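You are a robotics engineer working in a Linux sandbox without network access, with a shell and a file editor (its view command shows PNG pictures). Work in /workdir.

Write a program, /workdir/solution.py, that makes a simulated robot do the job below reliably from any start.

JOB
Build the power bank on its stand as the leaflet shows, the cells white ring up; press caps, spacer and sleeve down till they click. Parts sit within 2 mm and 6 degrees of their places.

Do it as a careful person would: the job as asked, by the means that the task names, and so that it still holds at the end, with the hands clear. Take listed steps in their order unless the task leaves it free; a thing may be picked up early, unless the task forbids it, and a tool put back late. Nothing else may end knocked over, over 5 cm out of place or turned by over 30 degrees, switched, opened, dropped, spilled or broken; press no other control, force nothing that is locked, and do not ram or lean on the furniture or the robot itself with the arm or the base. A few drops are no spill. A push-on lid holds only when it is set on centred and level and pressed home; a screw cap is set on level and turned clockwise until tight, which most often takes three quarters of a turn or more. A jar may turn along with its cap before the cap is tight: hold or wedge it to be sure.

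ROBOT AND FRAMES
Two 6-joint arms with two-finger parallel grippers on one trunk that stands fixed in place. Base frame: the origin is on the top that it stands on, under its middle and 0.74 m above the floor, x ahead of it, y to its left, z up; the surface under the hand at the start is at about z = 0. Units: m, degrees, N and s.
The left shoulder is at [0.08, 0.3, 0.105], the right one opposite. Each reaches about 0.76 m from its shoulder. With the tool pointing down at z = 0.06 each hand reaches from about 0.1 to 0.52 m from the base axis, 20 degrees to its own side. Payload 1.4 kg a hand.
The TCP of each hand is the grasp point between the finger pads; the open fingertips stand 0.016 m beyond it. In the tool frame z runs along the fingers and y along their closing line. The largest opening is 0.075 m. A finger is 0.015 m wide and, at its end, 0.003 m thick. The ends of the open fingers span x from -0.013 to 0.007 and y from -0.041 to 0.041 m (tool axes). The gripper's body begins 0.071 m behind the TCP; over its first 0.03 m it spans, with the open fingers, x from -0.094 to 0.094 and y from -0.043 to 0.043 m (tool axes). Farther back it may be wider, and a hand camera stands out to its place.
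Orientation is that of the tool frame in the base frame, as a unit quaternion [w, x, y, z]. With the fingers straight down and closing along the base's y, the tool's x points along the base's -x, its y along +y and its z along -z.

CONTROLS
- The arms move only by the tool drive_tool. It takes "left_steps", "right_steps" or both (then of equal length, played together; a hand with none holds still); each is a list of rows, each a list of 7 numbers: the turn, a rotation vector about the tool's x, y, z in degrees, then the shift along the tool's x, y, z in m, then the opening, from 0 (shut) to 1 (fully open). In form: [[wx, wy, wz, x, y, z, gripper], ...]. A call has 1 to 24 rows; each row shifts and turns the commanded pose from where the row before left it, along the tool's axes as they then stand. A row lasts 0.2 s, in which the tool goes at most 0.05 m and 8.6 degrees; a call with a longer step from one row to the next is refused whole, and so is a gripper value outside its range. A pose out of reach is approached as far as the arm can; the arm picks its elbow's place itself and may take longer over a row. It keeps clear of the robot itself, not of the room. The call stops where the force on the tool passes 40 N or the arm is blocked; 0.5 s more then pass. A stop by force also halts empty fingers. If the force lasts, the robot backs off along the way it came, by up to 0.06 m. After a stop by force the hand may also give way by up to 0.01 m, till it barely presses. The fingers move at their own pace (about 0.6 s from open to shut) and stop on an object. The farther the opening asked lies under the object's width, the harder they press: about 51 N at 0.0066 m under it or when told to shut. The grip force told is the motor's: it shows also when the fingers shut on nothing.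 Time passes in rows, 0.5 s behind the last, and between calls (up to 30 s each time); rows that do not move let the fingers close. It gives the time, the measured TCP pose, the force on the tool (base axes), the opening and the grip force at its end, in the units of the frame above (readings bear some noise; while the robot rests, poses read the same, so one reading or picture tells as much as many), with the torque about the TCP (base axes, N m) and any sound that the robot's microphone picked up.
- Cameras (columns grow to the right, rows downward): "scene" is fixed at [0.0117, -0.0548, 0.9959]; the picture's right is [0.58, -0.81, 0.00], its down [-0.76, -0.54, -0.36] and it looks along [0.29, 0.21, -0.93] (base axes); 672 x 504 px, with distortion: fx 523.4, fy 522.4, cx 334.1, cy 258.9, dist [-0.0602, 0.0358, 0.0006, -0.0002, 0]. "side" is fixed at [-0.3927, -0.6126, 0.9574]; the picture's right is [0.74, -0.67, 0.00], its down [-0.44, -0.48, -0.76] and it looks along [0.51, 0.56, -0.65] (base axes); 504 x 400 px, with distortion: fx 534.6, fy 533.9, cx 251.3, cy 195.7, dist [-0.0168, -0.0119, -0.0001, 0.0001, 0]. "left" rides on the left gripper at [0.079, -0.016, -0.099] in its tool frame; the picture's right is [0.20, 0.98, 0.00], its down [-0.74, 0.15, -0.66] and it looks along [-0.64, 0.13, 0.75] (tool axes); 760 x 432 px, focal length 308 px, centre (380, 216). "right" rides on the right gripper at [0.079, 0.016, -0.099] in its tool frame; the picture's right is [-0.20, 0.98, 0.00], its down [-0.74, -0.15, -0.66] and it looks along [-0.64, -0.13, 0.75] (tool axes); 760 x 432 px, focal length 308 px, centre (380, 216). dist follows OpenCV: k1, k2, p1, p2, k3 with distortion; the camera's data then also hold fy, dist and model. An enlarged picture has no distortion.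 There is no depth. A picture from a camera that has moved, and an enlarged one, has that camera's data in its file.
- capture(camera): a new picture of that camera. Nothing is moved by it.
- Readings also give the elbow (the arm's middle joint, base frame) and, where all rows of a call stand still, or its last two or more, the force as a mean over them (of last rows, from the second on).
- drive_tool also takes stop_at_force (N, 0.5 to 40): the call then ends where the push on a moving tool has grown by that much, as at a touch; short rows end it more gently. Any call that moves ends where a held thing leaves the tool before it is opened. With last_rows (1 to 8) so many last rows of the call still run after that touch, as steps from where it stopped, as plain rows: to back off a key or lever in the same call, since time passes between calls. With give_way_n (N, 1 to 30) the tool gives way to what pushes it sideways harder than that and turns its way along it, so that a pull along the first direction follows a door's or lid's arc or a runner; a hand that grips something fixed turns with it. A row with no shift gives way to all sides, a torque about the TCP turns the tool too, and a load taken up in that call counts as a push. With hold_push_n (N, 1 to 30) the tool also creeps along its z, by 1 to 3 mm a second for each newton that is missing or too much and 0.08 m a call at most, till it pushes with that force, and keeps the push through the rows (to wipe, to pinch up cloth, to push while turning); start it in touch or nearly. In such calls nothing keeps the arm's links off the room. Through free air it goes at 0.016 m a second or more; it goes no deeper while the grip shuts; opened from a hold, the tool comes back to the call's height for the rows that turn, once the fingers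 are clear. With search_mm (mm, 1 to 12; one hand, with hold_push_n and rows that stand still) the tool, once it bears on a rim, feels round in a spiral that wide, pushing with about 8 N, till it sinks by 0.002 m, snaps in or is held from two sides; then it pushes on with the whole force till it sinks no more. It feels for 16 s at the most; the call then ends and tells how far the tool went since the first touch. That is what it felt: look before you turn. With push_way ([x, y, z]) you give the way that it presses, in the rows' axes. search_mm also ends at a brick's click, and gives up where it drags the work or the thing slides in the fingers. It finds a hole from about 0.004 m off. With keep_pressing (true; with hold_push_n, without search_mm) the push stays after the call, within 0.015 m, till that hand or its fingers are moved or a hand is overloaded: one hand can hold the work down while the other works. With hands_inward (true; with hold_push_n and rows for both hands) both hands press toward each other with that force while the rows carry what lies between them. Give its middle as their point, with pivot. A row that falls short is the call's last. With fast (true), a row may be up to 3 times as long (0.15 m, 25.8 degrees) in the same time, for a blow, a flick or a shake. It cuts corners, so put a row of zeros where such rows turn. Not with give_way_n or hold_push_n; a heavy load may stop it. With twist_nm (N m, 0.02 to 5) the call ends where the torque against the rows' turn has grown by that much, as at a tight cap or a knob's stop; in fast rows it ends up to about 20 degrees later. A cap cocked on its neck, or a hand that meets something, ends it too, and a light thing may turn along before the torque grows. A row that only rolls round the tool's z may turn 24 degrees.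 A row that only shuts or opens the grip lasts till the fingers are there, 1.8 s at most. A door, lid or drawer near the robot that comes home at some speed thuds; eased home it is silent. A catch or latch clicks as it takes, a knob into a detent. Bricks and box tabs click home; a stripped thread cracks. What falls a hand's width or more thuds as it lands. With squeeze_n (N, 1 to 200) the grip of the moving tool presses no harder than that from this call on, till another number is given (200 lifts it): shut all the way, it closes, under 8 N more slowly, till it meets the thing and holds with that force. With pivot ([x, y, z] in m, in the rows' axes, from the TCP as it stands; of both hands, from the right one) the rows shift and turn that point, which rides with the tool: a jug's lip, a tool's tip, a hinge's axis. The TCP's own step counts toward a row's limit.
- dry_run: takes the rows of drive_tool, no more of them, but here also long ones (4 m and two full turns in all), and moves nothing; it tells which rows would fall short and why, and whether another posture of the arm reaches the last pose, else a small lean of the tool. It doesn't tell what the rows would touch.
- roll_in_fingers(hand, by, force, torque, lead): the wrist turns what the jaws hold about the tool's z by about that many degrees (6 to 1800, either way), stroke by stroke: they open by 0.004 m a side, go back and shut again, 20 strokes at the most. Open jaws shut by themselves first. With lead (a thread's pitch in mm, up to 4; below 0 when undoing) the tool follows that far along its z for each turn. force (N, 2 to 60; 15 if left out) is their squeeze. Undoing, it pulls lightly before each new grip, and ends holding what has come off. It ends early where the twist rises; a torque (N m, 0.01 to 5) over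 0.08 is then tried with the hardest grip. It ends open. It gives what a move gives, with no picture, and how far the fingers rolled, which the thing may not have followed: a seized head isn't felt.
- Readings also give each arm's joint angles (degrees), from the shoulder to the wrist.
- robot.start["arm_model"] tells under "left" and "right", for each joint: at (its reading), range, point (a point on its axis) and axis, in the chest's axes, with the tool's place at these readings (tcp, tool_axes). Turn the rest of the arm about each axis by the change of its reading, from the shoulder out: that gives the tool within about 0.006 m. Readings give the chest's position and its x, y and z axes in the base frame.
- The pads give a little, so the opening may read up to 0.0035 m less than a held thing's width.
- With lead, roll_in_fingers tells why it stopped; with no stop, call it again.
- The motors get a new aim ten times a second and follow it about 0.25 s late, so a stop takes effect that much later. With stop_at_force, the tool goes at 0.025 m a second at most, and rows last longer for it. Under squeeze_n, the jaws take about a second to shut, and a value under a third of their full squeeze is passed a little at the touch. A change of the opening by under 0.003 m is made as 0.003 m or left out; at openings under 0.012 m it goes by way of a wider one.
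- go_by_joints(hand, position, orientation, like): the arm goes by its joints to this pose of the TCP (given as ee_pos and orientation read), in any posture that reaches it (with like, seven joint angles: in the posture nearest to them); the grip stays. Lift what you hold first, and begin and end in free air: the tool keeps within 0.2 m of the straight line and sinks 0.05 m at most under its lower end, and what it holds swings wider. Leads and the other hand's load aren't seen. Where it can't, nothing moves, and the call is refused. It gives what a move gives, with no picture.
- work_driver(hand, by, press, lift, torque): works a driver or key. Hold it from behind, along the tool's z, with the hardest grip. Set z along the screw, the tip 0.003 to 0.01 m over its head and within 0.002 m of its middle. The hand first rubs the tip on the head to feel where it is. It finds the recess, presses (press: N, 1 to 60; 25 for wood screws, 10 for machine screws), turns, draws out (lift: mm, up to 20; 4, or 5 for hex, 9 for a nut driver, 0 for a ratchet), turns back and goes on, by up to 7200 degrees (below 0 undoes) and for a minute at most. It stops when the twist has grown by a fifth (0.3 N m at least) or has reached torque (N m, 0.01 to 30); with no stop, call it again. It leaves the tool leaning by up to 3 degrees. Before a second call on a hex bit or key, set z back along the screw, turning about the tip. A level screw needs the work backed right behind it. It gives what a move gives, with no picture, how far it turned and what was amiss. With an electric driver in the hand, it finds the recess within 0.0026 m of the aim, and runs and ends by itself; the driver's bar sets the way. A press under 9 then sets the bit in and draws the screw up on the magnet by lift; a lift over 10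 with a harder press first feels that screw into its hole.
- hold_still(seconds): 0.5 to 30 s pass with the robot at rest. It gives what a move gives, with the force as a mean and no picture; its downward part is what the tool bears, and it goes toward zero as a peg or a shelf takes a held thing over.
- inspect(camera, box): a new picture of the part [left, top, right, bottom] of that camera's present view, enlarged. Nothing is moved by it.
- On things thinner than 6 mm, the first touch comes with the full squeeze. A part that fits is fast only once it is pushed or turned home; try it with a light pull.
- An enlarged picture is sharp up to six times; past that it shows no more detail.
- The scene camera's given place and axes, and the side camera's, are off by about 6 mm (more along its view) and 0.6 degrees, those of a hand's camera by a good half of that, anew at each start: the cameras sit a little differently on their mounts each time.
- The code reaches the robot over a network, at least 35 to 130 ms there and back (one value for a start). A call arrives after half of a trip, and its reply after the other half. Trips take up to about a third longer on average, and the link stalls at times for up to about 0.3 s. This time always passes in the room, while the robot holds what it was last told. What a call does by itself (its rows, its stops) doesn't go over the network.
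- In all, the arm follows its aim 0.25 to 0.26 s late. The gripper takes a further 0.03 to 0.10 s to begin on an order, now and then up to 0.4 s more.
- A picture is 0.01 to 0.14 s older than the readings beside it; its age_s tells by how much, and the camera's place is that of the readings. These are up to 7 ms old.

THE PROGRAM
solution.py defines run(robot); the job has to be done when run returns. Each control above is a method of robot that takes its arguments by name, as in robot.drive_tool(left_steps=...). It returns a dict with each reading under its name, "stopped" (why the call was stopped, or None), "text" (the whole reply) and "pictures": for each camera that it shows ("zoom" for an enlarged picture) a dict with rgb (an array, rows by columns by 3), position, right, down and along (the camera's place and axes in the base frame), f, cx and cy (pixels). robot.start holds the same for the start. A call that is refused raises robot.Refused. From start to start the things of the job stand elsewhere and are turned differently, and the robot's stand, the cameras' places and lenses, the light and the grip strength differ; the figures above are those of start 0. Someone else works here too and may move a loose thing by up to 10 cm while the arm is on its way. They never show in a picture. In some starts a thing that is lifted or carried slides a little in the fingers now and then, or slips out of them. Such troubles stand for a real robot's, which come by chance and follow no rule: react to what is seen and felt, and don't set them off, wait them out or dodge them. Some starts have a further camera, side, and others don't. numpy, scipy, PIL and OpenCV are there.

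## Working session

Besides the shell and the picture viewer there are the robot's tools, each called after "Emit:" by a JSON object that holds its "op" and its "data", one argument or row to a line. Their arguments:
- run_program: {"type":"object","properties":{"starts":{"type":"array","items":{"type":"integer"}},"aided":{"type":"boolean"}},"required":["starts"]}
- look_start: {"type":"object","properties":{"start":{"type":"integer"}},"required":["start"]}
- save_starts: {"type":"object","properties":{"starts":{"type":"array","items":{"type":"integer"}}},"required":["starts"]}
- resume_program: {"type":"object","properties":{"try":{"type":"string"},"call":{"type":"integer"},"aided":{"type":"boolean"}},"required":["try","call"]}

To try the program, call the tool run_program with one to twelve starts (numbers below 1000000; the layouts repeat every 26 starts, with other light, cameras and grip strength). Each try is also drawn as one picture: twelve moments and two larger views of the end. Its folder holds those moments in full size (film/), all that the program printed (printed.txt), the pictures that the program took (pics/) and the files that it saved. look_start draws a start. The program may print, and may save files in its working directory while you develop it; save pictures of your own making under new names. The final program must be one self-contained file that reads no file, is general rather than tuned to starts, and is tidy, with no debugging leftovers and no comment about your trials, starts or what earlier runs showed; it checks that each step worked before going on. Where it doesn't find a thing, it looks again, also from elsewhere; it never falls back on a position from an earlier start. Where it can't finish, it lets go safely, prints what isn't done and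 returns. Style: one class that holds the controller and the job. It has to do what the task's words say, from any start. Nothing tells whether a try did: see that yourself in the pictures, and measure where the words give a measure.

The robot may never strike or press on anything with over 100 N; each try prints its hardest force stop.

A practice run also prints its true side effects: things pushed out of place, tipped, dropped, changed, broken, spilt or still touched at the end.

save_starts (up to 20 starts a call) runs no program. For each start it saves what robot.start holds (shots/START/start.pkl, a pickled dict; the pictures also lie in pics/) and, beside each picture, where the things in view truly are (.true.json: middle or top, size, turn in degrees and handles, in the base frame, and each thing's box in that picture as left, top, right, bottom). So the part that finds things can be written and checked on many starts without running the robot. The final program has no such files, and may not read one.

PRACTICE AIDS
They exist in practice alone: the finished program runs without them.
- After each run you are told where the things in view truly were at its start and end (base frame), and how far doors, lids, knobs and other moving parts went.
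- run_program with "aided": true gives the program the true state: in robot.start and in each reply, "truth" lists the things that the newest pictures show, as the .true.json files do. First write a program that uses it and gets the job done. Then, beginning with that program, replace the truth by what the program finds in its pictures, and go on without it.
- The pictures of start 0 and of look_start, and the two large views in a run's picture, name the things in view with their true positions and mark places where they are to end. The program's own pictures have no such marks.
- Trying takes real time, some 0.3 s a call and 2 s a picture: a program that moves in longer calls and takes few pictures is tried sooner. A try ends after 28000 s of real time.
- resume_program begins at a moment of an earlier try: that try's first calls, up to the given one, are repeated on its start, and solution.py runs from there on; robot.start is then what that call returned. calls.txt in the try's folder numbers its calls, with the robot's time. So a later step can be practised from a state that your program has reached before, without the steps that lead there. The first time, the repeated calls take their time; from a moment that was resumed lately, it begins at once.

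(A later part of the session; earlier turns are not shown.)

```bash
cd /workdir; sed -n 1,400p src/g_class.py
```

```text
class Trouble(Exception):
    """A step has not worked."""


class PowerBankBuilder:
    """Keeps one Kalman estimate of the arms' errors, the cameras and the parts, and builds by it."""

    def __init__(self, robot):
        self.robot, self.reading = robot, robot.start
        self.cov, self.nodes = np.zeros((0, 0)), []
        self.hands = [self.new_hand(name) for name in BASES]
        self.scene = self.new_camera('scene', None, spread(7, 7, 12, 0.7, 0.7, 0.7))
        self.things = [self.new_node(kind, None, None, np.eye(6), shape=MODELS[kind], part=PARTS[kind], seat=None,
                                     last=None, tried=[], strayed=False) for kind in SEARCH_ORDER]
        self.stand = self.things[0]
        self.stand.seat = np.eye(4)
        self.heights, self.cards = np.full(COLUMNS.shape[:2], np.inf), np.zeros(COLUMNS.shape[:2], bool)
        self.field, self.clicks, self.failures, self.attempt, self.caution = None, 0, [], None, CAUTION
        self.troubles = np.zeros(len(self.things), int)
        self.setbacks = (Trouble, robot.Refused, np.linalg.LinAlgError)

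    # ------------------------------------------------------------ the estimate

    def new_node(self, kind, parent, pose, cov, **more):
        node = Record(kind=kind, parent=parent, pose=pose, slot=slice(len(self.cov), len(self.cov) + len(cov)), **more)
        self.cov = block_diag(self.cov, cov)
        self.nodes.append(node)
        return node

    def new_hand(self, name):
        """A hand's errors are a lasting offset and a passing play for each joint."""
        hand = self.new_node('hand', None, None, np.diag(np.r_[OFFSETS, np.full(6, PLAY)] ** 2), name=name,
                             base=BASES[name], error=np.zeros((2, 6)), read=self.joints(name),
                             sag=np.zeros(6), friction=FRICTION, lag_cov=np.tile(np.diag([0.5 * DEG, 0.15 * DEG]) ** 2, (6, 1, 1)), opening=OPEN, held=None, anchored=False)
        hand.aim = hand.read
        hand.camera = self.new_camera(name, hand, spread(4, 4, 4, 0.4, 0.4, 0.4))
        return hand

    def new_camera(self, name, parent, cov):
        picture = self.robot.start['pictures'][name]
        gain = table_gain(picture['rgb'])
        return self.new_node('camera', parent, inv(self.pose(parent)) @ camera_pose(picture), cov, name=name,
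                             gain=np.ones(3) if gain is None else gain, f=picture['f'],
                             centre=np.array([picture['cx'], picture['cy']]), size=np.array(picture['rgb'].shape[1::-1]))

    def pose(self, node):
        if node is None:
            return np.eye(4)
        if node.kind == 'hand':
            return forward(node.base, node.read + node.error.sum(0))
        return self.pose(node.parent) @ node.pose

    def rates(self, node):
        """How a node moves, in its own axes, with each error of the estimate."""
        if node is None:
            return np.zeros((6, len(self.cov)))
        rates = self.rates(node.parent)
        if node.kind == 'hand':
            rates[:, node.slot] = np.tile(jacobian(node.base, node.read + node.error.sum(0)), 2)
        else:
            rates = adjoint(inv(node.pose)) @ rates
            rates[:, node.slot] += np.eye(6)
        return rates

    def relative(self, a, b):
        """The pose of b in the axes of a, and its rates."""
        Z = inv(self.pose(a)) @ self.pose(b)
        return Z, self.rates(b) - adjoint(inv(Z)) @ self.rates(a)

    def doubt(self, a, b):
        """How far from its estimate b may well be, as seen from a."""
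        H = self.relative(a, b)[1][:3]
        return np.sqrt(np.trace(H @ self.cov @ H.T))

    def update(self, H, information, pull):
        PH = self.cov @ H.T
        gain = PH @ np.linalg.inv(np.eye(len(H)) + information @ H @ PH)
        self.cov = self.cov - gain @ information @ PH.T
        self.cov = (self.cov + self.cov.T) / 2
        change = gain @ pull
        for node in self.nodes:
            if node.kind == 'hand':
                node.error = node.error + change[node.slot].reshape(2, 6)
            elif node.pose is not None:
                node.pose = nudge(node.pose, change[node.slot])

    def expect(self, a, b, X, *sigma):
        """Takes it as measured that b has the pose X in the axes of a."""
        Z, H = self.relative(a, b)
        information = np.linalg.inv(spread(*sigma))
        self.update(H, information, information @ offset(Z, X))

    def restart(self, node, parent, pose, cov):
        node.parent, node.pose = parent, pose
        self.cov[node.slot], self.cov[:, node.slot] = 0, 0
        self.cov[node.slot, node.slot] = cov

    def redefine(self, node, parent, pose, H):
        T = np.eye(len(self.cov))
        T[node.slot] = H
        node.parent, node.pose, self.cov = parent, pose, T @ self.cov @ T.T

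    def attach(self, node, parent):
        self.redefine(node, parent, *self.relative(parent, node))

    def loosen(self, node, cov):
        self.cov[node.slot, node.slot] += cov

    def found(self, *kinds):
        return [t for t in self.things if t.pose is not None and (not kinds or t.kind in kinds)]

    def distance(self, thing, points):
        return prism_distance(self.pose(thing), thing.shape.high, thing.shape.rounding, points)

    def built(self, *kinds):
        return [t for t in self.found(*kinds) if t.seat is not None]

    # ------------------------------------------------------------ seeing

    def photograph(self, camera, things=()):
        """All of a camera's view, or the part of it that shows the given things."""
        low, high = np.zeros(2), camera.size
        if things:
            where = np.vstack([pixels(camera, apply(self.relative(camera, t)[0], t.shape.corners)) for t in things])
            where = np.clip(where, 0, camera.size)
            half = camera.size / 2 * np.clip(np.max((np.ptp(where, axis=0) + 40) / camera.size), 0.25 if camera.parent else 0.17, 1)
            middle = np.clip((where.min(0) + where.max(0)) / 2, half, camera.size - half)
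            low, high = middle - half, middle + half
        picture = self.robot.inspect(camera=camera.name, box=np.r_[low, high].tolist())['pictures']['zoom']
        gain = table_gain(picture['rgb'])
        camera.gain = camera.gain if gain is None else gain
        return Record(image=picture['rgb'] * camera.gain.astype(np.float32), f=picture['f'], camera=camera,
                      centre=np.array([picture['cx'], picture['cy']]) - 0.5,
                      fingers=[(inv(camera.pose), jaws(self.width(camera.parent)), 1.0 * MM)] if camera.parent else [])

    def overview(self):
        """A sharp view from the scene camera."""
        whole = self.robot.capture(camera='scene')['pictures']['scene']
        tile = self.scene.size / 3
        boxes = [np.clip(np.r_[tile * at - 3, tile * np.add(at, 1) + 3], 0, np.tile(self.scene.size, 2))
                 for at in itertools.product(range(3), repeat=2)]
        view = mosaic(whole, [self.robot.inspect(camera='scene', box=b.tolist())['pictures']['zoom'] for b in boxes], 3)
        view.camera, view.fingers = self.scene, []
        self.loosen(self.scene, spread(0.5, 0.5, 0.5, 0.03, 0.03, 0.03))
        return view

    def kept(self, view):
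        """Ties a hand's view to the place where it was taken, so that it still serves after the hand has moved."""
        node = self.new_node('camera', view.camera, np.eye(4), STILL)
        self.attach(node, None)
        view.camera = node
        return view

    def blockers(self, view, thing, Z):
        """The fingers and the things that may stand before the given one in the view."""
        def extent(X, shape):
            middle = apply(X, (shape.low + shape.high) / 2)
            return unit(middle), np.arcsin(min(np.linalg.norm(shape.high - shape.low) / 2 / np.linalg.norm(middle), 1))

        way, size = extent(Z, thing.shape)
        blockers, to_camera = list(view.fingers), inv(self.pose(view.camera))
        for other in self.found():
            Y = to_camera @ self.pose(other)
            other_way, other_size = extent(Y, other.shape)
            open_to_view = other is thing or other is self.stand or (other.kind, thing.kind) == ('foot cap', 'plate')
            if not open_to_view and way @ other_way > np.cos(size + other_size):
                blockers.append((Y, other.shape, 0.5 * MM))
        return blockers

    def absorb(self, view, thing, fit):
        Z, H = self.relative(view.camera, thing)
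        slop = spread(0.1, 0.1, 0.15, 0.3, 0.3, 100) if thing.kind == 'cell' else spread(0.1, 0.1, 0.15, 0.2, 0.1, 0.1)
        soften = np.linalg.inv((5 if thing.kind in ('stand', 'holder') else 1) * np.eye(6) + fit.information @ slop)
        self.update(H, soften @ fit.information, soften @ (fit.information @ offset(Z, fit.pose) + fit.pull))

    def mistaken(self, thing, X):
        """Whether another part of the thing's kind is known to be at the pose X."""
        middles = [apply(self.pose(other), other.shape.middle) for other in self.found(thing.kind) if other is not thing]
        return any(np.linalg.norm(middle - apply(X, thing.shape.middle)) < 0.008 for middle in middles)

    def measure(self, view, thing, moved):
        """The fit of a thing in the view, where enough of it shows."""
        Z, H = self.relative(view.camera, thing)
        if not np.any(inside(view, pixels(view, apply(Z, thing.shape.corners)))):
            return None
        prior = 1.5 * (H @ self.cov @ H.T + moved) + spread(0.4, 0.4, 0.4, 0.3, 0.3, 0.3)
        fit = fit_pose(view, Z, thing.shape, prior, self.blockers(view, thing, Z))
        self.note('observe', view, thing, Z, fit, fit is not None and fit.match > 0.6)
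        if fit and self.mistaken(thing, self.pose(view.camera) @ fit.pose):
            return None
        if fit and np.trace(prior[:3, :3]) > 0.016 ** 2:
            return fit if fit.match + min(fit.share, 0.75) / 2 > 1.13 else None
        return fit if fit and (fit.share >= 0.15 or fit.count >= 25 and fit.match > 0.8) else None

    def observe(self, view, thing, least=0.6, moves=(STILL,)):
        """Corrects the estimate by how the thing shows in the view, and tells whether it does. It may have
        moved by any of the given spreads, but each wider one has to fit clearly better."""
        best = None
        for moved in moves:
            fit = self.measure(view, thing, moved) if least < 1 else None
            if fit and fit.match >= least:
                best, least = (fit, moved), fit.match
            least += 0.1
        if best:
            self.loosen(thing, best[1])
            self.absorb(view, thing, best[0])
        return best is not None

    def study_fingers(self, hand):
        """Finds where the camera sits on the hand, from the fingertips in its view."""
        shape = jaws(self.width(hand))
        tips = self.new_node('tips', hand, np.eye(4), STILL, shape=model(shape.bodies[:2]))
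        for things in ([], [tips]):
            view = self.photograph(hand.camera, things)
            Z, H = self.relative(hand.camera, hand)
            fit = fit_pose(view, Z, shape, 1.5 * H @ self.cov @ H.T + spread(0.3, 0.3, 0.3, 0.1, 0.1, 0.1))
            if fit and fit.match > 0.85:
                self.absorb(view, hand, fit)

    def read_label(self, view, sleeve):
        """Gives the sleeve the axes in which its label, a little nearer to the top end, fits best."""
        Z = self.relative(view.camera, sleeve)[0]
        fits = [fit_pose(view, Z @ end, sleeve.shape, spread(2, 2, 2, 1, 1, 1), view.fingers) for end in ENDS]
        self.note('label', [fit and round(fit.match, 2) for fit in fits])
        self.relabel(sleeve, ENDS[np.argmax([fit.match if fit else 0 for fit in fits])])

    def read_ends(self, views, cell):
        """Turns the cell's axes over where its white ring shows at the other end, and tells whether it does."""
        upright, overturned = (sum(cell_end(view, self.relative(view.camera, cell)[0] @ twin) for view in views)
                               for twin in cell.part.twins)
        self.note('ends', upright, overturned)
        if overturned > upright:
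            self.relabel(cell, cell.part.twins[1])
        return overturned > upright

    def candidates(self, view, thing):
        """Fits of the thing at the places where its colour shows, each with a score."""
        eye, part, shape = self.pose(view.camera), thing.part, thing.shape
        rests = part.rests if thing.kind == 'sleeve' else [part.waits]
        found = []
        for rest in rests:
            upright = rest[2, 2] > 0.7
            spin = 0.01 if thing.kind == 'cell' and upright else 5
            sigma = (5, 5, 7, 0.7, 0.7, spin) if view.camera is self.scene else (6, 6, 10, 2.5, 2.5, spin)
            places = likely_places(coarsened(view), eye, thing.kind, rest, SEARCH_ORDER.count(thing.kind) + 3)
            for X in (place @ flip @ rest for place in places for flip in FLIPS[:2 - upright]):
                fit = None if self.taken(X, shape) else fit_pose(view, inv(eye) @ X, shape, level_spread(X, *sigma), view.fingers)
                if fit:
                    found.append(Record(view=view, fit=fit, place=X, score=fit.match * min(1, fit.share / 0.7)))
        return found

    def taken(self, X, shape):
        """Whether a known thing or the robot itself is where the shape would be."""
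        middle = apply(X, (shape.low + shape.high) / 2)
        return (any(self.distance(t, middle) < 0.012 for t in self.found())
                or any(prism_distance(Y, (r, r, height), r, middle) < 0.003 for Y, r, height in FIXTURES))

    def search(self, views):
        """Looks for the missing things in the views."""
        options, unseen = {}, []
        for thing in (t for t in self.things if t.pose is None and t.last is None):
            if thing.kind not in options:
                options[thing.kind] = sorted((c for view in views for c in self.candidates(view, thing) if c.score > 0.62),
                                             key=lambda c: c.score + 0.1 * (c.view.camera is self.scene))
            while options[thing.kind] and thing.pose is None:
                best = options[thing.kind].pop()
                eye = self.pose(best.view.camera)
                X = eye @ best.fit.pose
                way = X[:3, 3] - eye[:3, 3]
                rest = flat(*(eye[:3, 3] + way * (best.place[2, 3] - eye[2, 3]) / way[2]),
                            yaw_of(X @ inv(best.place))) @ frame(best.place[:3, :3])
                if not self.taken(rest, thing.shape):
                    self.restart(thing, None, rest, STILL)
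                    self.unsure(thing, 40, 2.5 if thing.kind == 'bridge' else 0.4, 0.3, 10)
                    self.absorb(best.view, thing, best.fit)
                    self.note('adopt', best.view, thing, best.fit.pose, best.fit, True)
                    unseen += [(view, thing) for view in views if view is not best.view and not self.observe(view, thing, 0.85)]
        for view, thing in unseen:
            self.observe(view, thing, 0.7)

    def carve(self, view):
        """Notes as free whatever the view looks through on its way to the table or a known thing."""
        eye = self.pose(view.camera)
        coarse = coarsened(view)
        ground = cv2.morphologyEx(coloured(coarse, 'table', 'card').astype(np.uint8), cv2.MORPH_OPEN, np.ones((3, 3), np.uint8))
        for thing in self.found():
            if view.camera is self.scene or thing.part.thin:
                ground |= silhouette(coarse, inv(eye) @ self.pose(thing), thing.shape, 0.006)
        ground = cv2.morphologyEx(ground, cv2.MORPH_CLOSE, np.ones((7, 7), np.uint8))
        self.heights = np.minimum(self.heights, free_heights(coarse, eye, ground > 0))
        if view.camera is self.scene:
            self.cards |= lookup(coarse, coloured(coarse, 'card'), apply(inv(eye), FEET))
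        for thing in self.found():
            self.heights[self.distance(thing, FEET + EZ * apply(self.pose(thing), EZ * thing.shape.high / 2)[2]) < 0.012] = 0
        self.field = None

    def survey(self):
        """Folds the arms and finds the parts and the free room."""
        views = []
        for hand in self.hands:
            bearing = hand.read[0]
            self.anchor(hand)
            self.move(hand, [self.stance(hand, bearing, 0.32, 10), self.stance(hand, bearing)])
            self.study_fingers(hand)
        for bearings in ((0, 45), (20, 60)):
            for inward in bearings:
                for hand in self.hands:
                    self.move(hand, [self.stance(hand, -np.sign(hand.base[1]) * inward * DEG)])
                views += [self.kept(self.photograph(hand.camera)) for hand in self.hands] + [self.overview()]
            self.search(views)
            if all(t.pose is not None for t in self.things if t.kind != 'holder'):
                break
        if self.stand.pose is None:
            raise Trouble('the stand is not in sight')
        for view in views:
            if self.doubt(view.camera, self.stand) < 0.008:
                self.carve(view)

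    # ------------------------------------------------------------ things that have fallen or were moved

    def miss(self, thing):
        """Notes that a thing is no longer where it was."""
        thing.last = apply(self.pose(thing), thing.shape.middle)
        self.note('LOST', thing, thing.last)
        thing.pose, thing.seat, thing.strayed = None, None, True

    def gone(self, view, thing):
        """Whether bare ground shows in the view where the thing should be."""
        shown = silhouette(coarsened(view), self.relative(view.camera, thing)[0], thing.shape, 0)
        bare = coloured(coarsened(view), 'table', 'card')[shown]
        return len(bare) > 50 and bare.mean() > (0.7 if thing.part.thin and thing.part.seats else 0.35)

    def sights(self, views, thing):
        """Each view with its camera's pose and its votes for the missing thing. Known things of a like colour
        don't count for it, nor do the bright rims, contacts and labels of the others for a pale thing."""
        alike = next((kinds for kinds in LOOKALIKES if thing.kind in kinds), [thing.kind])
        others = [(self.pose(other), other) for other in self.found() if other is not thing]
        known = [(apply(X, other.shape.corners), True) for X, other in others if other.kind in alike]
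        if 'spacer' in alike:
            known += [(apply(X, points), True) for X, other in others for points, _ in other.shape.bodies[1:]]
            known += [(apply(X, points), False) for X, other in others for points, _ in other.shape.loops]
        sights = []
        for view in views:
            eye, coarse = self.pose(view.camera), coarsened(view)
            patches = [(apply(inv(eye), points), filled) for points, filled in known]
            if 'fingers' in alike:
                patches += [(apply(X, points), True) for X, fingers, _ in view.fingers for points, _ in fingers.bodies]
            sights.append((coarse, eye, colour_votes(coarse, thing.kind, covered(coarse, patches, 0.003), coarse.f / eye[2, 3])))
        return sights

    def close_views(self, thing):
        """Takes a hand to two places over the thing, from which it sees two sides of it at a slant."""
        eyes = np.array([(PEEKS @ hand.camera.pose)[:, :3, 3] for hand in self.hands])
        costs = excess(52 * DEG - np.arccos(unit(eyes)[..., 2]), (5 if thing.kind == 'dust cap' else 15) * DEG)
        costs += 3 * min(len(thing.tried), 3) * np.random.default_rng(len(thing.tried)).random(costs.shape)
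        seen = 0
        for _ in range(6):
            middle = apply(self.pose(thing), thing.shape.middle) + EZ * 0.3 * max(thing.shape.high[2] - 0.02, 0)
            X, lines = frame(p=middle) @ PEEKS, middle + np.multiply.outer(np.linspace(0.1, 0.6, 10), eyes)
            screened = np.any([self.distance(other, lines) < 0.008 for other in self.found() if other is not thing], (0, 1))
            total = self.crowding(X, 0, self.strain(X, 0) + costs + 15 * screened, [], OPEN)
            if total.min() > 70 or seen == 2:
                break
            h, k = np.unravel_index(total.argmin(), total.shape)
            hand, alike = self.hands[h], np.exp(-np.sum((eyes - eyes[h, k]) ** 2, -1) / 0.09 ** 2)
            hand.opening = OPEN
            self.park(self.mate(hand))
            try:
                self.travel(hand, self.posture(hand, X[k]))
            except Trouble:
                costs[h] += 30 * alike[h] ** 4
                continue
            costs += 30 * alike
            costs[1 - h] += 5
            seen += 1
            yield hand
        if not seen:
            raise Trouble('a place cannot be seen from close by')

    def supported(self, thing, X):
        """Whether there is anything for the thing to rest on at the pose X."""
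        points = placed(X, load_balls(np.eye(4), thing.shape))
        gaps = [self.distance(other, points).min() for other in self.found() if other is not thing]
        return points[:, 2].min() < 0.022 or min(gaps) < 0.012

    def identify(self, thing, poses, views):
        """Gives the thing the pose that explains the most edges in the views: one of the given ones, either way
        up, or a rest on the table or on a seat at their place. In doubt it rests, and upright."""
        def suppose(X, tilt):
            A = adjoint(shift(*thing.shape.middle) @ frame(X[:3, :3].T))
            self.restart(thing, None, X, A @ spread(4, 4, 4, tilt, tilt, 5) @ A.T)

        def rated(X, tilt):
            suppose(X, tilt)
            option = Record(pose=X, tilt=tilt, fitted=X, match=0, least=1, score=0)
            for view in views:
                if fit := self.measure(view, thing, STILL):
                    option.score += fit.count * max(2 * fit.match - 1, 0) * (1.2 if X[2, 2] > 0.7 else 1) * (1.1 if tilt == 1 else 1)
```

```bash
cd /workdir; sed -n 401,740p src/g_class.py
```

```text
                    option.least = min(option.least, fit.match)
                    if (match := fit.match * min(fit.share / 0.6, 1)) > option.match:
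                        option.match, option.fitted = match, self.pose(view.camera) @ fit.pose
            return option

        twins, seats = thing.part.twins, [self.pose(self.stand) @ seat for seat in self.free_seats(thing.part)[::2]]
        rests = laid(thing.part, poses[0]) + [X for X in seats if np.linalg.norm(apply(X - poses[0], thing.shape.middle)) < 0.015]
        options = [rated(X @ twin, 6) for X in poses for twin in twins] + [rated(X, 1) for X in rests]
        for option in sorted(options, key=lambda option: option.score)[-2:]:
            options += [rated(option.fitted @ twin, 3) for twin in twins]
        self.note('identify', thing, ' '.join('%d%s:%d/%d' % (tilt_of(o.pose) / DEG, 'r' * (o.tilt == 1), o.score, o.match * 100) for o in options))
        best = max(options, key=lambda option: option.score)
        suppose(best.pose, best.tilt)
        tinted = any(np.sum(votes[silhouette(view, inv(eye) @ best.fitted, thing.shape, 0)] - 0.4) > 0
                     for view, eye, votes in self.sights(views, thing))
        if best.match < 0.7 or best.least < 0.55 or not tinted or not self.supported(thing, best.fitted):
            return False
        if not any([self.observe(view, thing) for view in views]):
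            return False
        if thing.kind == 'cell':
            self.read_ends(views, thing)
        X = self.pose(thing)
        lowest = apply(X, thing.shape.corners)[:, 2].min()
        if lowest < 3 * MM:
            self.update(X[2:3, :3] @ self.rates(thing)[:3], np.eye(1) / (0.5 * MM) ** 2, [-lowest / (0.5 * MM) ** 2])
        return True

    def leads(self, thing, views):
        """Rough poses of the missing thing: first the least tried, and of those the ones near its last place."""
        def best(region):
            return [X for X, merit in likely_poses(sights, thing.shape, thing.part.rests, region, 0.05)[:3] if merit > 0.06]

        def tries(X, places):
            return sum(np.linalg.norm((apply(X, thing.shape.middle) - place)[:2]) < 0.03 for place in places)

        sights, everywhere = self.sights(views, thing), np.c_[BENCH, [0, 0.03 + self.stack_height()]]
        poses, before = best(everywhere), len(thing.tried)
        if thing.last is not None:
            near = np.clip(thing.last + [[-0.13, -0.13, -1], [0.13, 0.13, 0.02]], *everywhere)
            poses = (best(near) or [shift(*thing.last[:2])]) + poses
        for X in sorted(poses, key=lambda X: tries(X, thing.tried)):
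            middle = apply(X, thing.shape.middle)
            fresh = tries(X, thing.tried) < 3 and not tries(X, thing.tried[before:])
            if fresh and room_distance(self.room(), middle[None] + 0.04 * EZ) > 0:
                self.note('rough', thing, middle)
                yield X
                thing.tried.append(middle)

    def examine(self, thing, X, views):
        """Looks from close by whether the thing lies near the pose X."""
        shape, wide, close = thing.shape, [], []
        self.restart(thing, None, X, STILL)
        region = np.c_[apply(X, shape.middle)[:2] + [[-0.08], [0.08]], [0, 0.03 + self.stack_height()]]
        for hand in self.close_views(thing):
            wide.append(self.kept(self.photograph(hand.camera)))
            for other in self.found('stand', 'holder'):
                if other is not thing:
                    self.observe(wide[-1], other, 0.8)
            poses = likely_poses(self.sights(wide + views, thing), shape, thing.part.rests, region, 0.004)[:3]
            if poses[0][1] > 0.03:
                self.restart(thing, None, poses[0][0], STILL)
            close.append(self.kept(self.photograph(hand.camera, [thing])))
        self.note('closeup', thing, wide, close, views, [X for X, _ in poses])
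        return self.identify(thing, [X for X, _ in poses], close)

    def track_down(self, thing, views):
        """Finds a thing that may lie anyhow: roughly by its colour, then by its edges."""
        for X in self.leads(thing, views):
            try:
                if self.examine(thing, X, views):
                    thing.last = None
                    return
            except Trouble as trouble:
                print(f'{thing.kind}: {trouble}')
                self.let_go()
            thing.pose = None

    def in_place(self, thing, overview):
        """Whether a fitted part still sits in its seat, as far as the overview or else a look from close by shows."""
        if self.observe(overview, thing, 0.8):
            return True
        absent = False
        for hand in self.close_views(thing):
            self.observe(self.photograph(hand.camera), self.stand, 0.7, (STILL, SHOVE))
            fit = self.measure(self.photograph(hand.camera, [thing]), thing, STILL)
            if fit and fit.share >= 0.3:
                if fit.match > 0.6:
                    return True
                absent = True
        return not absent

    def uppermost(self):
        """The fitted parts that only rest in their seats, kind by kind from the top down."""
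        layers = [self.built(kind) for kind in reversed(PARTS) if self.built(kind)]
        return list(itertools.takewhile(lambda things: things[0].part.seats and not things[0].part.press, layers))

    def stack_height(self):
        return max(t.seat[2, 3] + t.shape.high[2] for t in self.built())

    # ------------------------------------------------------------ moving

    def joints(self, name):
        angles = np.array(self.reading[name + '_joint angles'])[[0, 1, 3, 4, 5, 6]]
        return (angles - [0, 0, 90, 0, 90, 0]) * SIGNS[name] * DEG

    def width(self, hand):
        return self.reading[hand.name + '_width']

    def take_reading(self, reading):
        """A joint that has turned has a new play, and its offset has changed a little."""
        self.reading = reading
        self.clicks += reading['text'].count('snap')
        for hand in self.hands:
            read = self.joints(hand.name)
            travel, hand.read = np.abs(read - hand.read), read
            stays = np.exp(-travel / (0.6 * DEG))
            keep = np.ones(len(self.cov))
            keep[hand.slot] = np.r_[np.ones(6), stays]
            self.cov *= np.outer(keep, keep)
            hand.error[1] *= stays
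            drift = DRIFT ** 2 * (travel + 0.5 * travel[1:4].sum())
            self.loosen(hand, np.diag(np.r_[drift, PLAY ** 2 * (1 - stays ** 2)]))

    def anchor(self, hand):
        """Makes the present pose the commanded one, from which all rows are counted."""
        aim = hand.read
        X = forward(hand.base, aim)
        self.take_reading(self.robot.go_by_joints(hand=hand.name, position=X[:3, 3].tolist(),
                                                  orientation=np.roll(Rotation.from_matrix(X[:3, :3]).as_quat(), 1).tolist(),
                                                  like=list(self.reading[hand.name + '_joint angles'])))
        hand.aim, hand.anchored = aim, True

    def send(self, hand, aims, **options):
        """Leads the arm's command through the given joint angles. Close to the robot's body it asks first."""
        path = [hand.aim]
        for goal in aims:
            count = next(n for n in itertools.count(2) if np.all(strides(hand.base, np.linspace(path[-1], goal, n)) <= 1.05))
            path += list(np.linspace(path[-1], goal, count)[1:])
        for first in range(0, len(path) - 1, 24):
            stretch = np.array(path[first:first + 25])
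            rows = {hand.name + '_steps': [[*(d[3:] / DEG).tolist(), *d[:3].tolist(), hand.opening / OPEN]
                                           for d in steps(hand.base, stretch)]}
            if hand.anchored and body_room(hand, stretch).min() < 0.015 and 'fall short' in self.robot.dry_run(**rows)['text']:
                self.caution = min(self.caution + CAUTION, 4 * CAUTION)
                raise Trouble(f'the {hand.name} arm would meet the robot')
            self.take_reading(self.robot.drive_tool(**rows, **options))
            if self.reading['stopped'] or 'out of reach' in self.reading['text']:
                hand.aim, hand.anchored = hand.read, False
                if 'left the tool' in self.reading['text'] and hand.held:
                    self.lose(hand)
                raise Trouble(f'the {hand.name} arm was stopped: {self.reading["stopped"] or "out of reach"}')
            hand.aim = stretch[-1]

    def follow(self, hand, goals, scatter=2.0, **options):
        """Leads each joint through the goals, ahead of them by the angle that its friction takes. What is
        missed at the end corrects the tracked command and the friction, unless scatter is None (in touch)."""
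        goals = np.array(goals)
        still = np.abs(goals - hand.read).max(0) < 0.06 * DEG
        aims, at, side, run, total = [], hand.read, np.zeros(6), np.zeros(6), 0
        for goal in goals:
            way = np.where(still | (np.abs(goal - at) < 1e-6), side, np.sign(goal - at))
            run, total = np.abs(goal - at) + run * (way == side), total + np.abs(goal - at).max()
            at, side = goal, way
            aims.append(np.clip(goal + hand.sag + hand.friction * side, *LIMITS))
        trail = np.array([hand.aim] + aims)
        try:
            self.send(hand, aims, **options)
            if scatter and strides(hand.base, [hand.read, goals[-1]]).max() > 0.8:
                raise Trouble(f'the {hand.name} arm is blocked')
        except Trouble:
            if 'left the tool' not in self.reading['text']:
                self.send(hand, trail[max(np.abs(trail - hand.read).sum(1).argmin() - 1, 0)::-1])
            raise
        hand.lag_cov += np.diag([0.2 * DEG, 0.12 * DEG]) ** 2 * total
        if scatter and self.push(hand) < TOUCH:
            rates = np.c_[np.ones(6), side] * (run > 0.8 * DEG)[:, None]
            PH = np.einsum('jab,jb->ja', hand.lag_cov, rates)
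            gain = PH / (np.sum(PH * rates, 1) + (scatter * SCATTER) ** 2)[:, None]
            change = gain * np.clip(goals[-1] - hand.read, -2 * DEG, 2 * DEG)[:, None]
            hand.lag_cov -= gain[:, :, None] * PH[:, None]
            hand.sag = np.clip(hand.sag + change[:, 0], -3.5 * DEG, 3.5 * DEG)
            hand.friction = np.clip(hand.friction + change[:, 1], 0.3 * FRICTION, 2 * FRICTION)

    def move(self, hand, stops, pace=1.0, **options):
        """Turns the joints to each stop in turn, easing in and out."""
        goals = [hand.read]
        for stop in stops:
            count = int(strides(hand.base, np.linspace(goals[-1], stop, 5)).sum(0).max() * 1.6 / pace) + 2
            goals += list(goals[-1] + np.outer(eased(count), stop - goals[-1]))
        self.follow(hand, goals[1:], **options)

    def glide(self, hand, X, speed=0.03, start=None, **options):
        """Takes the tool along a straight line to the pose X, from where it is or else from the given start."""
        start = self.pose(hand) if start is None else start
        d = offset(start, X)
        count = int(max(np.linalg.norm(d[:3]), 0.15 * np.linalg.norm(d[3:])) / speed / 0.2) + 3
        self.follow(hand, [self.posture(hand, nudge(start, t * d)) for t in eased(count)], **options)

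    def approach(self, hand, goal):
        """Brings the joints that are off the goal to it, slowly and always from the same side."""
        back = BACK * (np.abs(goal - hand.read) > 1e-9)
        start = np.maximum(goal - back, LIMITS[0])
        self.follow(hand, [*(hand.read + np.outer(eased(3 + int(np.abs(start - hand.read).max() / (3 * DEG))), start - hand.read)),
                           *(goal + np.outer(np.linspace(1, 0, 10) ** 2, start - goal))], 1.0)

    def lower(self, hand, X, within):
        """Takes the tool straight down to the pose X, and mends its height with the shoulder."""
        self.glide(hand, X, 0.02)
        for _ in range(7):
            miss = offset(X, self.pose(hand))
            self.note('lowered', miss)
            high = self.pose(hand)[2, 3] - X[2, 3]
            if self.push(hand) > TOUCH:
                if high < 4 * MM:
                    return
                self.send(hand, [hand.read + hand.sag])
                self.rise(hand, 0.02)
                raise Trouble(f'the {hand.name} fingers have landed on something')
            if abs(miss[0]) > 3.5 * MM or abs(miss[1]) > 2.5 * MM:
                self.glide(hand, frame(p=0.008 * upward(X)) @ X)
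                self.glide(hand, X, 0.01)
            elif abs(high) > within:
                self.approach(hand, hand.read + SHOULDER_ONLY * high / self.reach(hand))
            else:
                return

    def reach(self, hand):
        """The shoulder's lever."""
        return np.linalg.norm(self.pose(hand)[:2, 3] - hand.base[:2]) - SHOULDER[0]

    def give(self, hand):
        """How far the command has to lie under what the tool bears on for a push of a few newtons."""
        return np.clip(0.07 * self.reach(hand) ** 2, 0.004, 0.012)

    def grip(self, hand, opening, **options):
        hand.opening = float(np.clip(opening, 0, OPEN))
        self.send(hand, [hand.aim], **options)

    def posture(self, hand, X):
        """The joint readings that bring the tool to the pose X, or as near to it as they can. Where a joint
        is at its limit, the place of the fingertips counts for more than their direction."""
        inward = unit((hand.base - X[:3, 3]) * [1, 1, 0] - EZ * max(X[2, 3] - 0.2, 0))
        while np.isnan(q := inverse(hand.base, X)).any():
            X = frame(p=0.01 * inward) @ X
            if not inward @ (hand.base - X[:3, 3]) > 0:
                raise Trouble('a pose is out of reach')
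        error, weights = hand.error.sum(0), np.diag([1, 1, 1, 0.03, 0.03, 0.03]) @ adjoint(shift(z=-TIP))
        low, high = np.maximum(LIMITS[0] + DEG + error, np.minimum(q, STRETCHED)), LIMITS[1] - DEG + error
        for _ in range(0 if np.all(q == q.clip(low, high)) else 4):
            q = q.clip(low, high)
            A = weights @ jacobian(hand.base, q) * ((q > low) & (q < high))
            q = q + np.linalg.solve(A.T @ A + 1e-4 * np.eye(6), A.T @ weights @ offset(forward(hand.base, q), X))
        return q.clip(low, high) - error

    def stance(self, hand, bearing, radius=0.2, lean=3):
        """The folded arm, its hand over everything on the table."""
        return inverse(hand.base, flat(*hand.base, bearing) @ shift(radius, 0, 0.165) @ turn(EY, -lean * DEG) @ DOWN)

    def room(self):
        if self.field is None:
            self.field = distance_field(self.heights)
        return self.field

    def clearance(self, hand, q, near=(), width=None):
        """The room that the arm has to spare in each posture. The fingers may touch the near things. With
        a width, it is that of the empty hand, so wide open, when the other arm is out of the way."""
        q, carried = np.nan_to_num(q), hand_balls(hand, width or max(hand.opening, self.width(hand)))
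        if hand.held and not width:
            carried = np.vstack([carried, load_balls(hand.held.pose, hand.held.shape)])
        centres, radii, spare = arm_balls(hand.base, q + hand.error.sum(0), carried)
        gaps = np.minimum(room_distance(self.room(), centres) + 0.005, centres[..., 2] + 0.01 * (radii < 0.004))
        for X, radius, height in FIXTURES:
            own = (np.arange(len(radii)) >= len(carried)) & np.allclose(X[:3, 3], hand.base)
            gaps = np.minimum(gaps, prism_distance(X, (radius, radius, height), radius, centres) - np.minimum(radii, 0.015) + own)
        for thing in self.found():
            if all(thing is not h.held for h in self.hands):
                exempt = (radii < 0.015) * any(thing is t for t in near)
                gaps = np.minimum(gaps, self.distance(thing, centres) + exempt)
        if not width:
            mate = self.mate(hand)
            for centre, radius, _ in zip(*arm_balls(mate.base, mate.read + mate.error.sum(0), ROUGH_HAND)):
                gaps = np.minimum(gaps, np.linalg.norm(centres - centre, axis=-1) - radius - 0.02)
        return np.minimum((gaps - radii - spare).min(-1), body_room(hand, q + hand.sag) - self.caution)

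    def mate(self, hand):
        return self.hands[hand is self.hands[0]]

    def route(self, hand, goal):
        """Stops on a clear way to the goal: lifted and drawn in as far as the things on the way demand."""
        def lifted(q):
            X = forward(hand.base, q + hand.error.sum(0))
            inward = unit((hand.base - X[:3, 3]) * [1, 1, 0])
            room = max(np.linalg.norm(X[:2, 3] - hand.base[:2]) - 0.2, -0.1)
            stops = [self.posture(hand, frame(p=EZ * up + inward * min(back, room)) @ X)
                     for up in (0.03, 0.06, 0.1, 0.15, 0.2) for back in (0, 0.06, 0.14, 0.3) if back < 2 * up]
            return [q] + [stop for stop in stops if abs(stop[0] - q[0]) < 50 * DEG]

        ends = np.array([hand.read, goal])
        tips, slim = forward(hand.base, ends)[:, :3, 3], np.minimum(self.clearance(hand, ends), 0.02)

        def spare(a, b):
            q = np.linspace(a, b, int(np.abs(b - a).max() / (4 * DEG)) + 3)
            away = np.linalg.norm(forward(hand.base, q)[:, None, :3, 3] - tips, axis=2)
            wanted = np.minimum(slim - 0.003 + 0.12 * away, 0.022).min(1)
            return min((self.clearance(hand, q) - wanted).min(), 0)

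        def length(a, b):
            return np.abs((b - a) * [2, 3, 2, 1, 1, 0.7]).max() + 0.1 * (a is not b)

        starts, finishes = ([(q, spare(end, q) if k else 0) for k, q in enumerate(lifted(end))] for end in ends)
        ways = sorted(itertools.product(starts, finishes), key=lambda w: (
            length(starts[0][0], w[0][0]) + length(w[0][0], w[1][0]) + length(w[1][0], finishes[0][0])))
        best, stops = -np.inf, None
        for (a, room_a), (b, room_b) in ways:
            if min(room_a, room_b) > best and (room := min(room_a, room_b, spare(a, b))) > best:
                best, stops = room, [a, b, goal]
            if best == 0:
                break
        self.note('route', hand, best, stops)
        return [q for q, before in zip(stops, [hand.read] + stops) if np.abs(q - before).max() > 1e-9], best

    def travel(self, hand, goal):
        if not hand.anchored and self.clearance(hand, hand.read) > 0.008:
            self.anchor(hand)
        stops, room = self.route(hand, goal)
        if room < -0.015:
            raise Trouble(f'the {hand.name} arm has no clear way')
        if stops:
            self.move(hand, stops, 0.3 if room < -0.004 else 0.8 if hand.held else 1.0)

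    def park(self, hand, outward=60):
        """Folds the arm and swings it outward by so many degrees, or as near to that as there is room."""
        stances = np.array([self.stance(hand, np.sign(hand.base[1]) * a * DEG) for a in np.linspace(outward, 0, 5)])
        best = stances[np.minimum(self.clearance(hand, stances, width=OPEN), 0.03).argmax()]
        if np.abs(best - hand.read).max() > 3 * DEG:
            self.travel(hand, best)
```

```bash
cd /workdir; cat dev/lg.sh; cat runs/055_start93/printed.txt | head -40; grep -n "TROUBLE\|LOST\|DROP\|WAYOUT" runs/055_start93/log.txt | cut -c1-170 | head -70
```

```text
#!/bin/bash
# lg.sh run [from] [to] : condensed log
awk -v a=${2:-0} -v b=${3:-99999} '{if($1+0>0)n=$1} n>=a&&n<=b' runs/$1/log.txt | grep -vE " (kept|scene) f|TEXT stops so far: [0-9]*, the hardest at [0-9]* N$" | grep -vE "${X:-   mv|allow a|route|observe|lowered|adopt|fingers}" | cut -c1-${W:-130}
spacer: injected drop
spacer: the left fingers have landed on something
spacer: the left fingers have landed on something
spacer: the spacer is not where it was
spacer: the spacer is not where it was
spacer: a place cannot be seen from close by
spacer: the left fingers have landed on something
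spacer: the spacer is not where it was
spacer: the left fingers have landed on something
spacer: the left fingers have landed on something
spacer: the left fingers have landed on something
Giving up: the spacer could not be fitted.
Not fitted: spacer, cell, bridge, board, sleeve, top cap, dust cap.
238:144 LOST spacer [356 360 55]
240:144 TROUBLE injected drop
245:157 LOST cell [258 339 33]
360:178 TROUBLE the left fingers have landed on something
367:192 LOST cell [428 341 32]
418:206 TROUBLE the left fingers have landed on something
427:220 WAYOUT spacer 9.79 left [-0 -140 0]
436:225 LOST spacer [401 362 11]
437:225 TROUBLE the spacer is not where it was
512:251 LOST spacer [540 190 15]
513:251 TROUBLE the spacer is not where it was
653:290 TROUBLE the left fingers have landed on something
660:305 LOST sleeve [451 36 14]
710:315 LOST spacer [532 192 15]
711:315 TROUBLE the spacer is not where it was
899:351 WAYOUT spacer 10.88 left [-0 -140 0]
911:360 LOST spacer [400 226 11]
994:388 TROUBLE the left fingers have landed on something
1014:411 TROUBLE the left fingers have landed on something
1022:424 WAYOUT spacer 11.40 left [-0 -60 0]
1033:431 LOST spacer [400 174 11]
1102:450 WAYOUT spacer 17.68 left [-0 -60 0]
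1114:458 LOST spacer [398 124 11]
1195:488 TROUBLE the left fingers have landed on something
```

View /workdir/runs/055_start93/film.png

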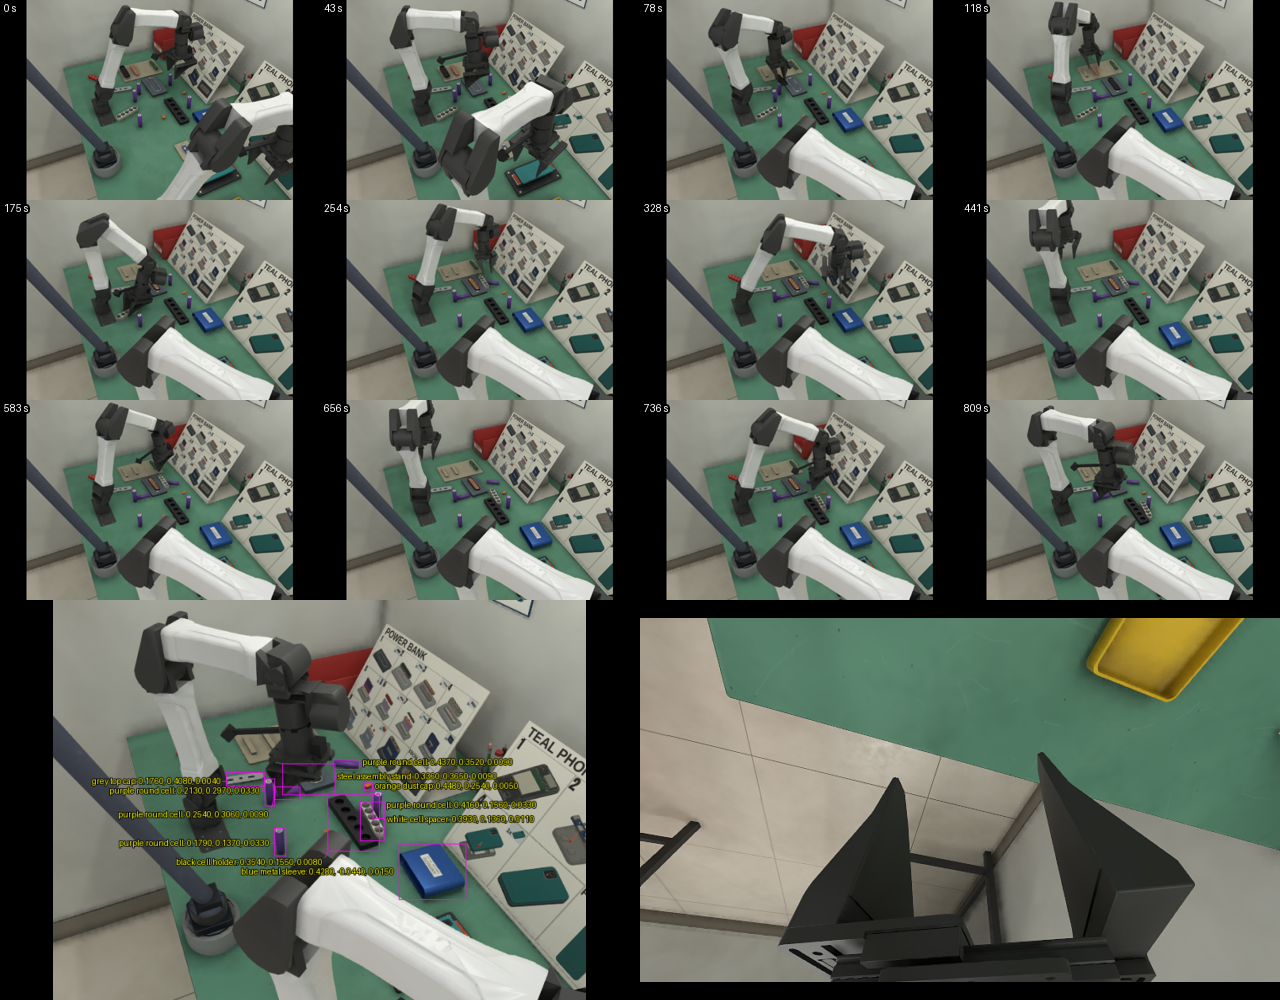

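```bash
cd /workdir; X="allow a|route|adopt|fingers" W=170 dev/lg.sh 055_start93 144 226 | grep -v "observe.*scene" | head -120
```

```text
144 INJECT spacer ['approach', 'align'] 7 15
144 LOST spacer [356 360 55]
144    mv l 15 t190 d [-7.1 10.2 -6.9 -7.4 -0.7 -7.1] miss [-0.84 -1.22 -0.59 -0.61 -0.69 -0.62] F [-0.5 -0.1 -0.2]
144 TROUBLE injected drop
145    mv l 10 t192 d [30.1 -23.5 -3.2 15.7 18.2 62.0] miss [-0.30 -0.12 -0.24 -0.14 -0.10 -0.60] F [0.7 -1.4 -2.0]
157 LOST cell [258 339 33]
SNAP search157 157
157 rough spacer [414 363 12]
158    mv l 13 t200 d [-47.2 15.2 1.1 -25.2 -3.4 9.8] miss [-0.01 -0.21 -0.09 0.17 -0.36 0.46] F [-0.4 1.2 0.5]
161    mv l 18 t207 d [-7.9 8.2 -10.3 13.3 17.8 -87.7] miss [0.13 -0.48 0.51 -0.19 -0.19 0.42] F [-2.8 1.3 -2.0]
   TRUTH spacer [274 366 73] z [0.062, 0.084] yaw 92.0 tilt 1 | est [408 359 15] yaw -100 tilt 34
SNAP close163 163
163 identify spacer 33:240/73 56:0/40 146:93/71 123:55/59 105:0/20 160:0/16 74:0/12 19:0/15 55:0/0 35:0/0 124:0/0 144:0/2 0r:885/92 90r:111/79 90r:92/56 3:808/92 86:16/54
163 IDENT True
   TRUTH spacer [274 366 73] z [0.062, 0.084] yaw 92.0 tilt 1 | est [408 358 11] yaw -104 tilt 0
163 rough cell [270 294 15]
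164    mv l 13 t224 d [-9.6 -39.8 33.2 -3.1 -7.8 50.5] miss [0.23 -0.31 0.13 -0.32 0.08 0.29] F [0.4 1.5 -0.1]
168    mv l 26 t232 d [17.6 12.8 -6.9 8.7 -21.8 116.8] miss [0.08 0.51 0.03 -0.24 0.46 -0.17] F [-0.3 -1.3 1.3]
   TRUTH cell [254 306 9] z [-0.003, 0.021] yaw 84.0 tilt 90 | est [263 304 8] yaw -100 tilt 91
SNAP close170 170
170 identify cell 90:301/98 89:301/84 95:293/82 84:302/100 33:0/0 146:0/0 0r:0/7 90r:315/99 90r:312/81 90:281/81 89:300/100 89:300/100 90:283/81
170 ends 0 -1.0
170 IDENT True
   TRUTH cell [254 306 9] z [-0.003, 0.021] yaw 84.0 tilt 90 | est [263 304 9] yaw 173 tilt 90
170 PLAN spacer [408 358 -0] tilt 0 left w22 skew [0 0] tip [0 0 11] lean -10 roll 0 cost 3.9 seat 0/-1
172    mv l 38 t244 d [7.8 41.6 -36.5 -0.3 6.3 -147.3] miss [-0.44 -1.20 -0.51 1.82 -0.15 -0.13] F [0.3 1.1 6.0]
173 observe spacer left f307 OK m0.94 s1.00 [-0.1 0.6 2.3 0.1 -0.3 -0.0]
174    mv l 5 t246 d [0.4 1.6 4.2 -6.1 0.3 0.1] miss [0.64 -2.20 -2.24 3.83 -3.61 1.01] F [0.0 3.3 17.6]
175 observe spacer left f603 OK m0.94 s1.00 [1.1 0.7 -0.2 0.6 -0.1 -0.1]
176    mv l 16 t250 d [-0.6 3.9 5.3 -8.3 3.9 -1.0] miss [-0.40 -0.80 -1.24 1.05 -2.90 -0.42] F [1.2 0.6 11.1]
176 lowered [8.67 -8.45 -11.59 2.34 1.81 0.10]
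178    mv l 5 t252 d [0.1 -1.2 -2.9 4.1 0.0 0.1] miss [0.14 0.95 0.09 -0.26 -0.11 0.14] F [-0.8 -0.5 -1.6]
179    mv l 6 t254 d [0.1 -1.2 -5.0 6.3 0.0 0.1] miss [0.03 -0.07 0.33 -0.47 -0.01 0.13] F [0.5 0.0 -0.8]
180    mv l 12 t257 d [39.3 -37.1 21.1 5.3 11.9 57.5] miss [-0.20 0.08 -0.14 0.06 0.30 -0.50] F [1.2 0.8 1.7]
192 LOST cell [428 341 32]
SNAP search192 192
192 rough cell [442 339 10]
193    mv l 13 t264 d [-52.1 20.2 -7.1 -22.8 -2.6 4.7] miss [-0.25 0.32 -0.18 -0.59 -0.40 0.21] F [-1.8 0.5 -0.9]
196    mv l 18 t270 d [-5.6 9.8 -13.3 16.1 16.8 -85.5] miss [-0.02 0.04 0.07 -0.07 -0.30 0.46] F [-1.2 1.1 -0.9]
   TRUTH cell [432 346 9] z [-0.002, 0.021] yaw 56.0 tilt 90 | est [441 342 9] yaw -126 tilt 90
SNAP close198 198
198 identify cell 90:325/94 89:266/86 91:330/96 88:255/84 51:0/0 128:0/0 0r:0/8 90r:350/93 90r:298/87 89:326/94 90:267/86 89:325/95 90:270/87
198 ends 1.0 1.0
198 IDENT True
   TRUTH cell [432 346 9] z [-0.002, 0.021] yaw 56.0 tilt 90 | est [443 341 9] yaw -35 tilt 89
198 PLAN spacer [408 359 -0] tilt 0 left w22 skew [0 0] tip [-32 0 11] lean -10 roll -0 cost 11.4 aside
200    mv l 38 t282 d [2.1 -6.7 20.1 -13.1 -4.6 186.3] miss [0.16 -0.27 0.64 -0.55 0.01 -0.23] F [1.8 -0.1 0.7]
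201 observe spacer left f307 OK m0.99 s0.96 [-5.1 -8.9 1.0 0.1 -0.1 11.6]
202    mv l 9 t285 d [0.8 2.2 1.8 -2.1 0.3 -10.5] miss [-0.05 -0.11 0.28 -0.40 0.13 0.21] F [-0.9 -0.7 1.6]
203 observe spacer left f599 OK m0.95 s1.00 [-1.1 0.4 0.5 0.4 0.2 0.1]
204    mv l 8 t288 d [0.1 1.7 3.4 -5.2 -0.0 -0.2] miss [-0.03 -0.52 -0.45 1.27 -0.06 -0.10] F [1.8 -3.3 6.7]
204 lowered [0.40 -1.63 -4.75 0.23 -0.08 -0.04]
206    mv l 5 t290 d [-0.0 -1.4 -2.9 4.3 0.0 -0.0] miss [-0.10 0.03 0.11 0.36 -0.00 0.00] F [-0.2 -0.3 -1.2]
208    mv l 32 t298 d [55.1 -25.3 -2.4 22.6 -9.5 -94.9] miss [0.00 -0.02 -0.44 -0.04 0.10 0.10] F [-0.7 0.3 -1.4]
SNAP search220 220
220 PLAN spacer [402 365 0] tilt 0 left w22 skew [0 0] tip [0 0 11] lean 10 roll -0 cost 10.1 seat 0/-1
220 WAYOUT spacer 9.79 left [-0 -140 0]
221    mv l 13 t305 d [-34.6 44.8 -30.2 -4.0 -11.6 22.2] miss [-0.03 -0.37 0.27 -0.03 0.15 -0.12] F [-2.3 -1.1 -0.8]
222 observe spacer left f307 OK m0.81 s1.00 [4.0 -2.0 1.2 -0.1 -0.2 -0.3]
222 observe spacer left f307 OK m0.81 s1.00 [4.0 -2.0 1.2 -0.1 -0.2 -0.3]
223    mv l 5 t307 d [-1.5 -0.5 6.4 -5.8 -0.4 -1.1] miss [-0.03 0.30 0.05 0.11 0.07 -0.17] F [2.9 2.0 -0.2]
224 observe spacer left f807 NO m0.51 s0.99 [-0.1 -0.3 -0.2 0.1 -0.1 0.1]
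225 observe spacer left f807 NO m0.51 s0.99 [-0.0 -0.7 -0.1 0.1 -0.2 0.1]
225 observe spacer left f807 NO m0.54 s0.99 [0.0 -0.7 -0.1 0.2 -0.1 0.1]
225 LOST spacer [401 362 11]
225 TROUBLE the spacer is not where it was
226    mv l 13 t311 d [36.1 -44.2 23.9 9.7 11.7 -20.9] miss [-0.20 -0.42 -0.04 0.06 0.30 0.10] F [2.0 1.4 -0.4]
```

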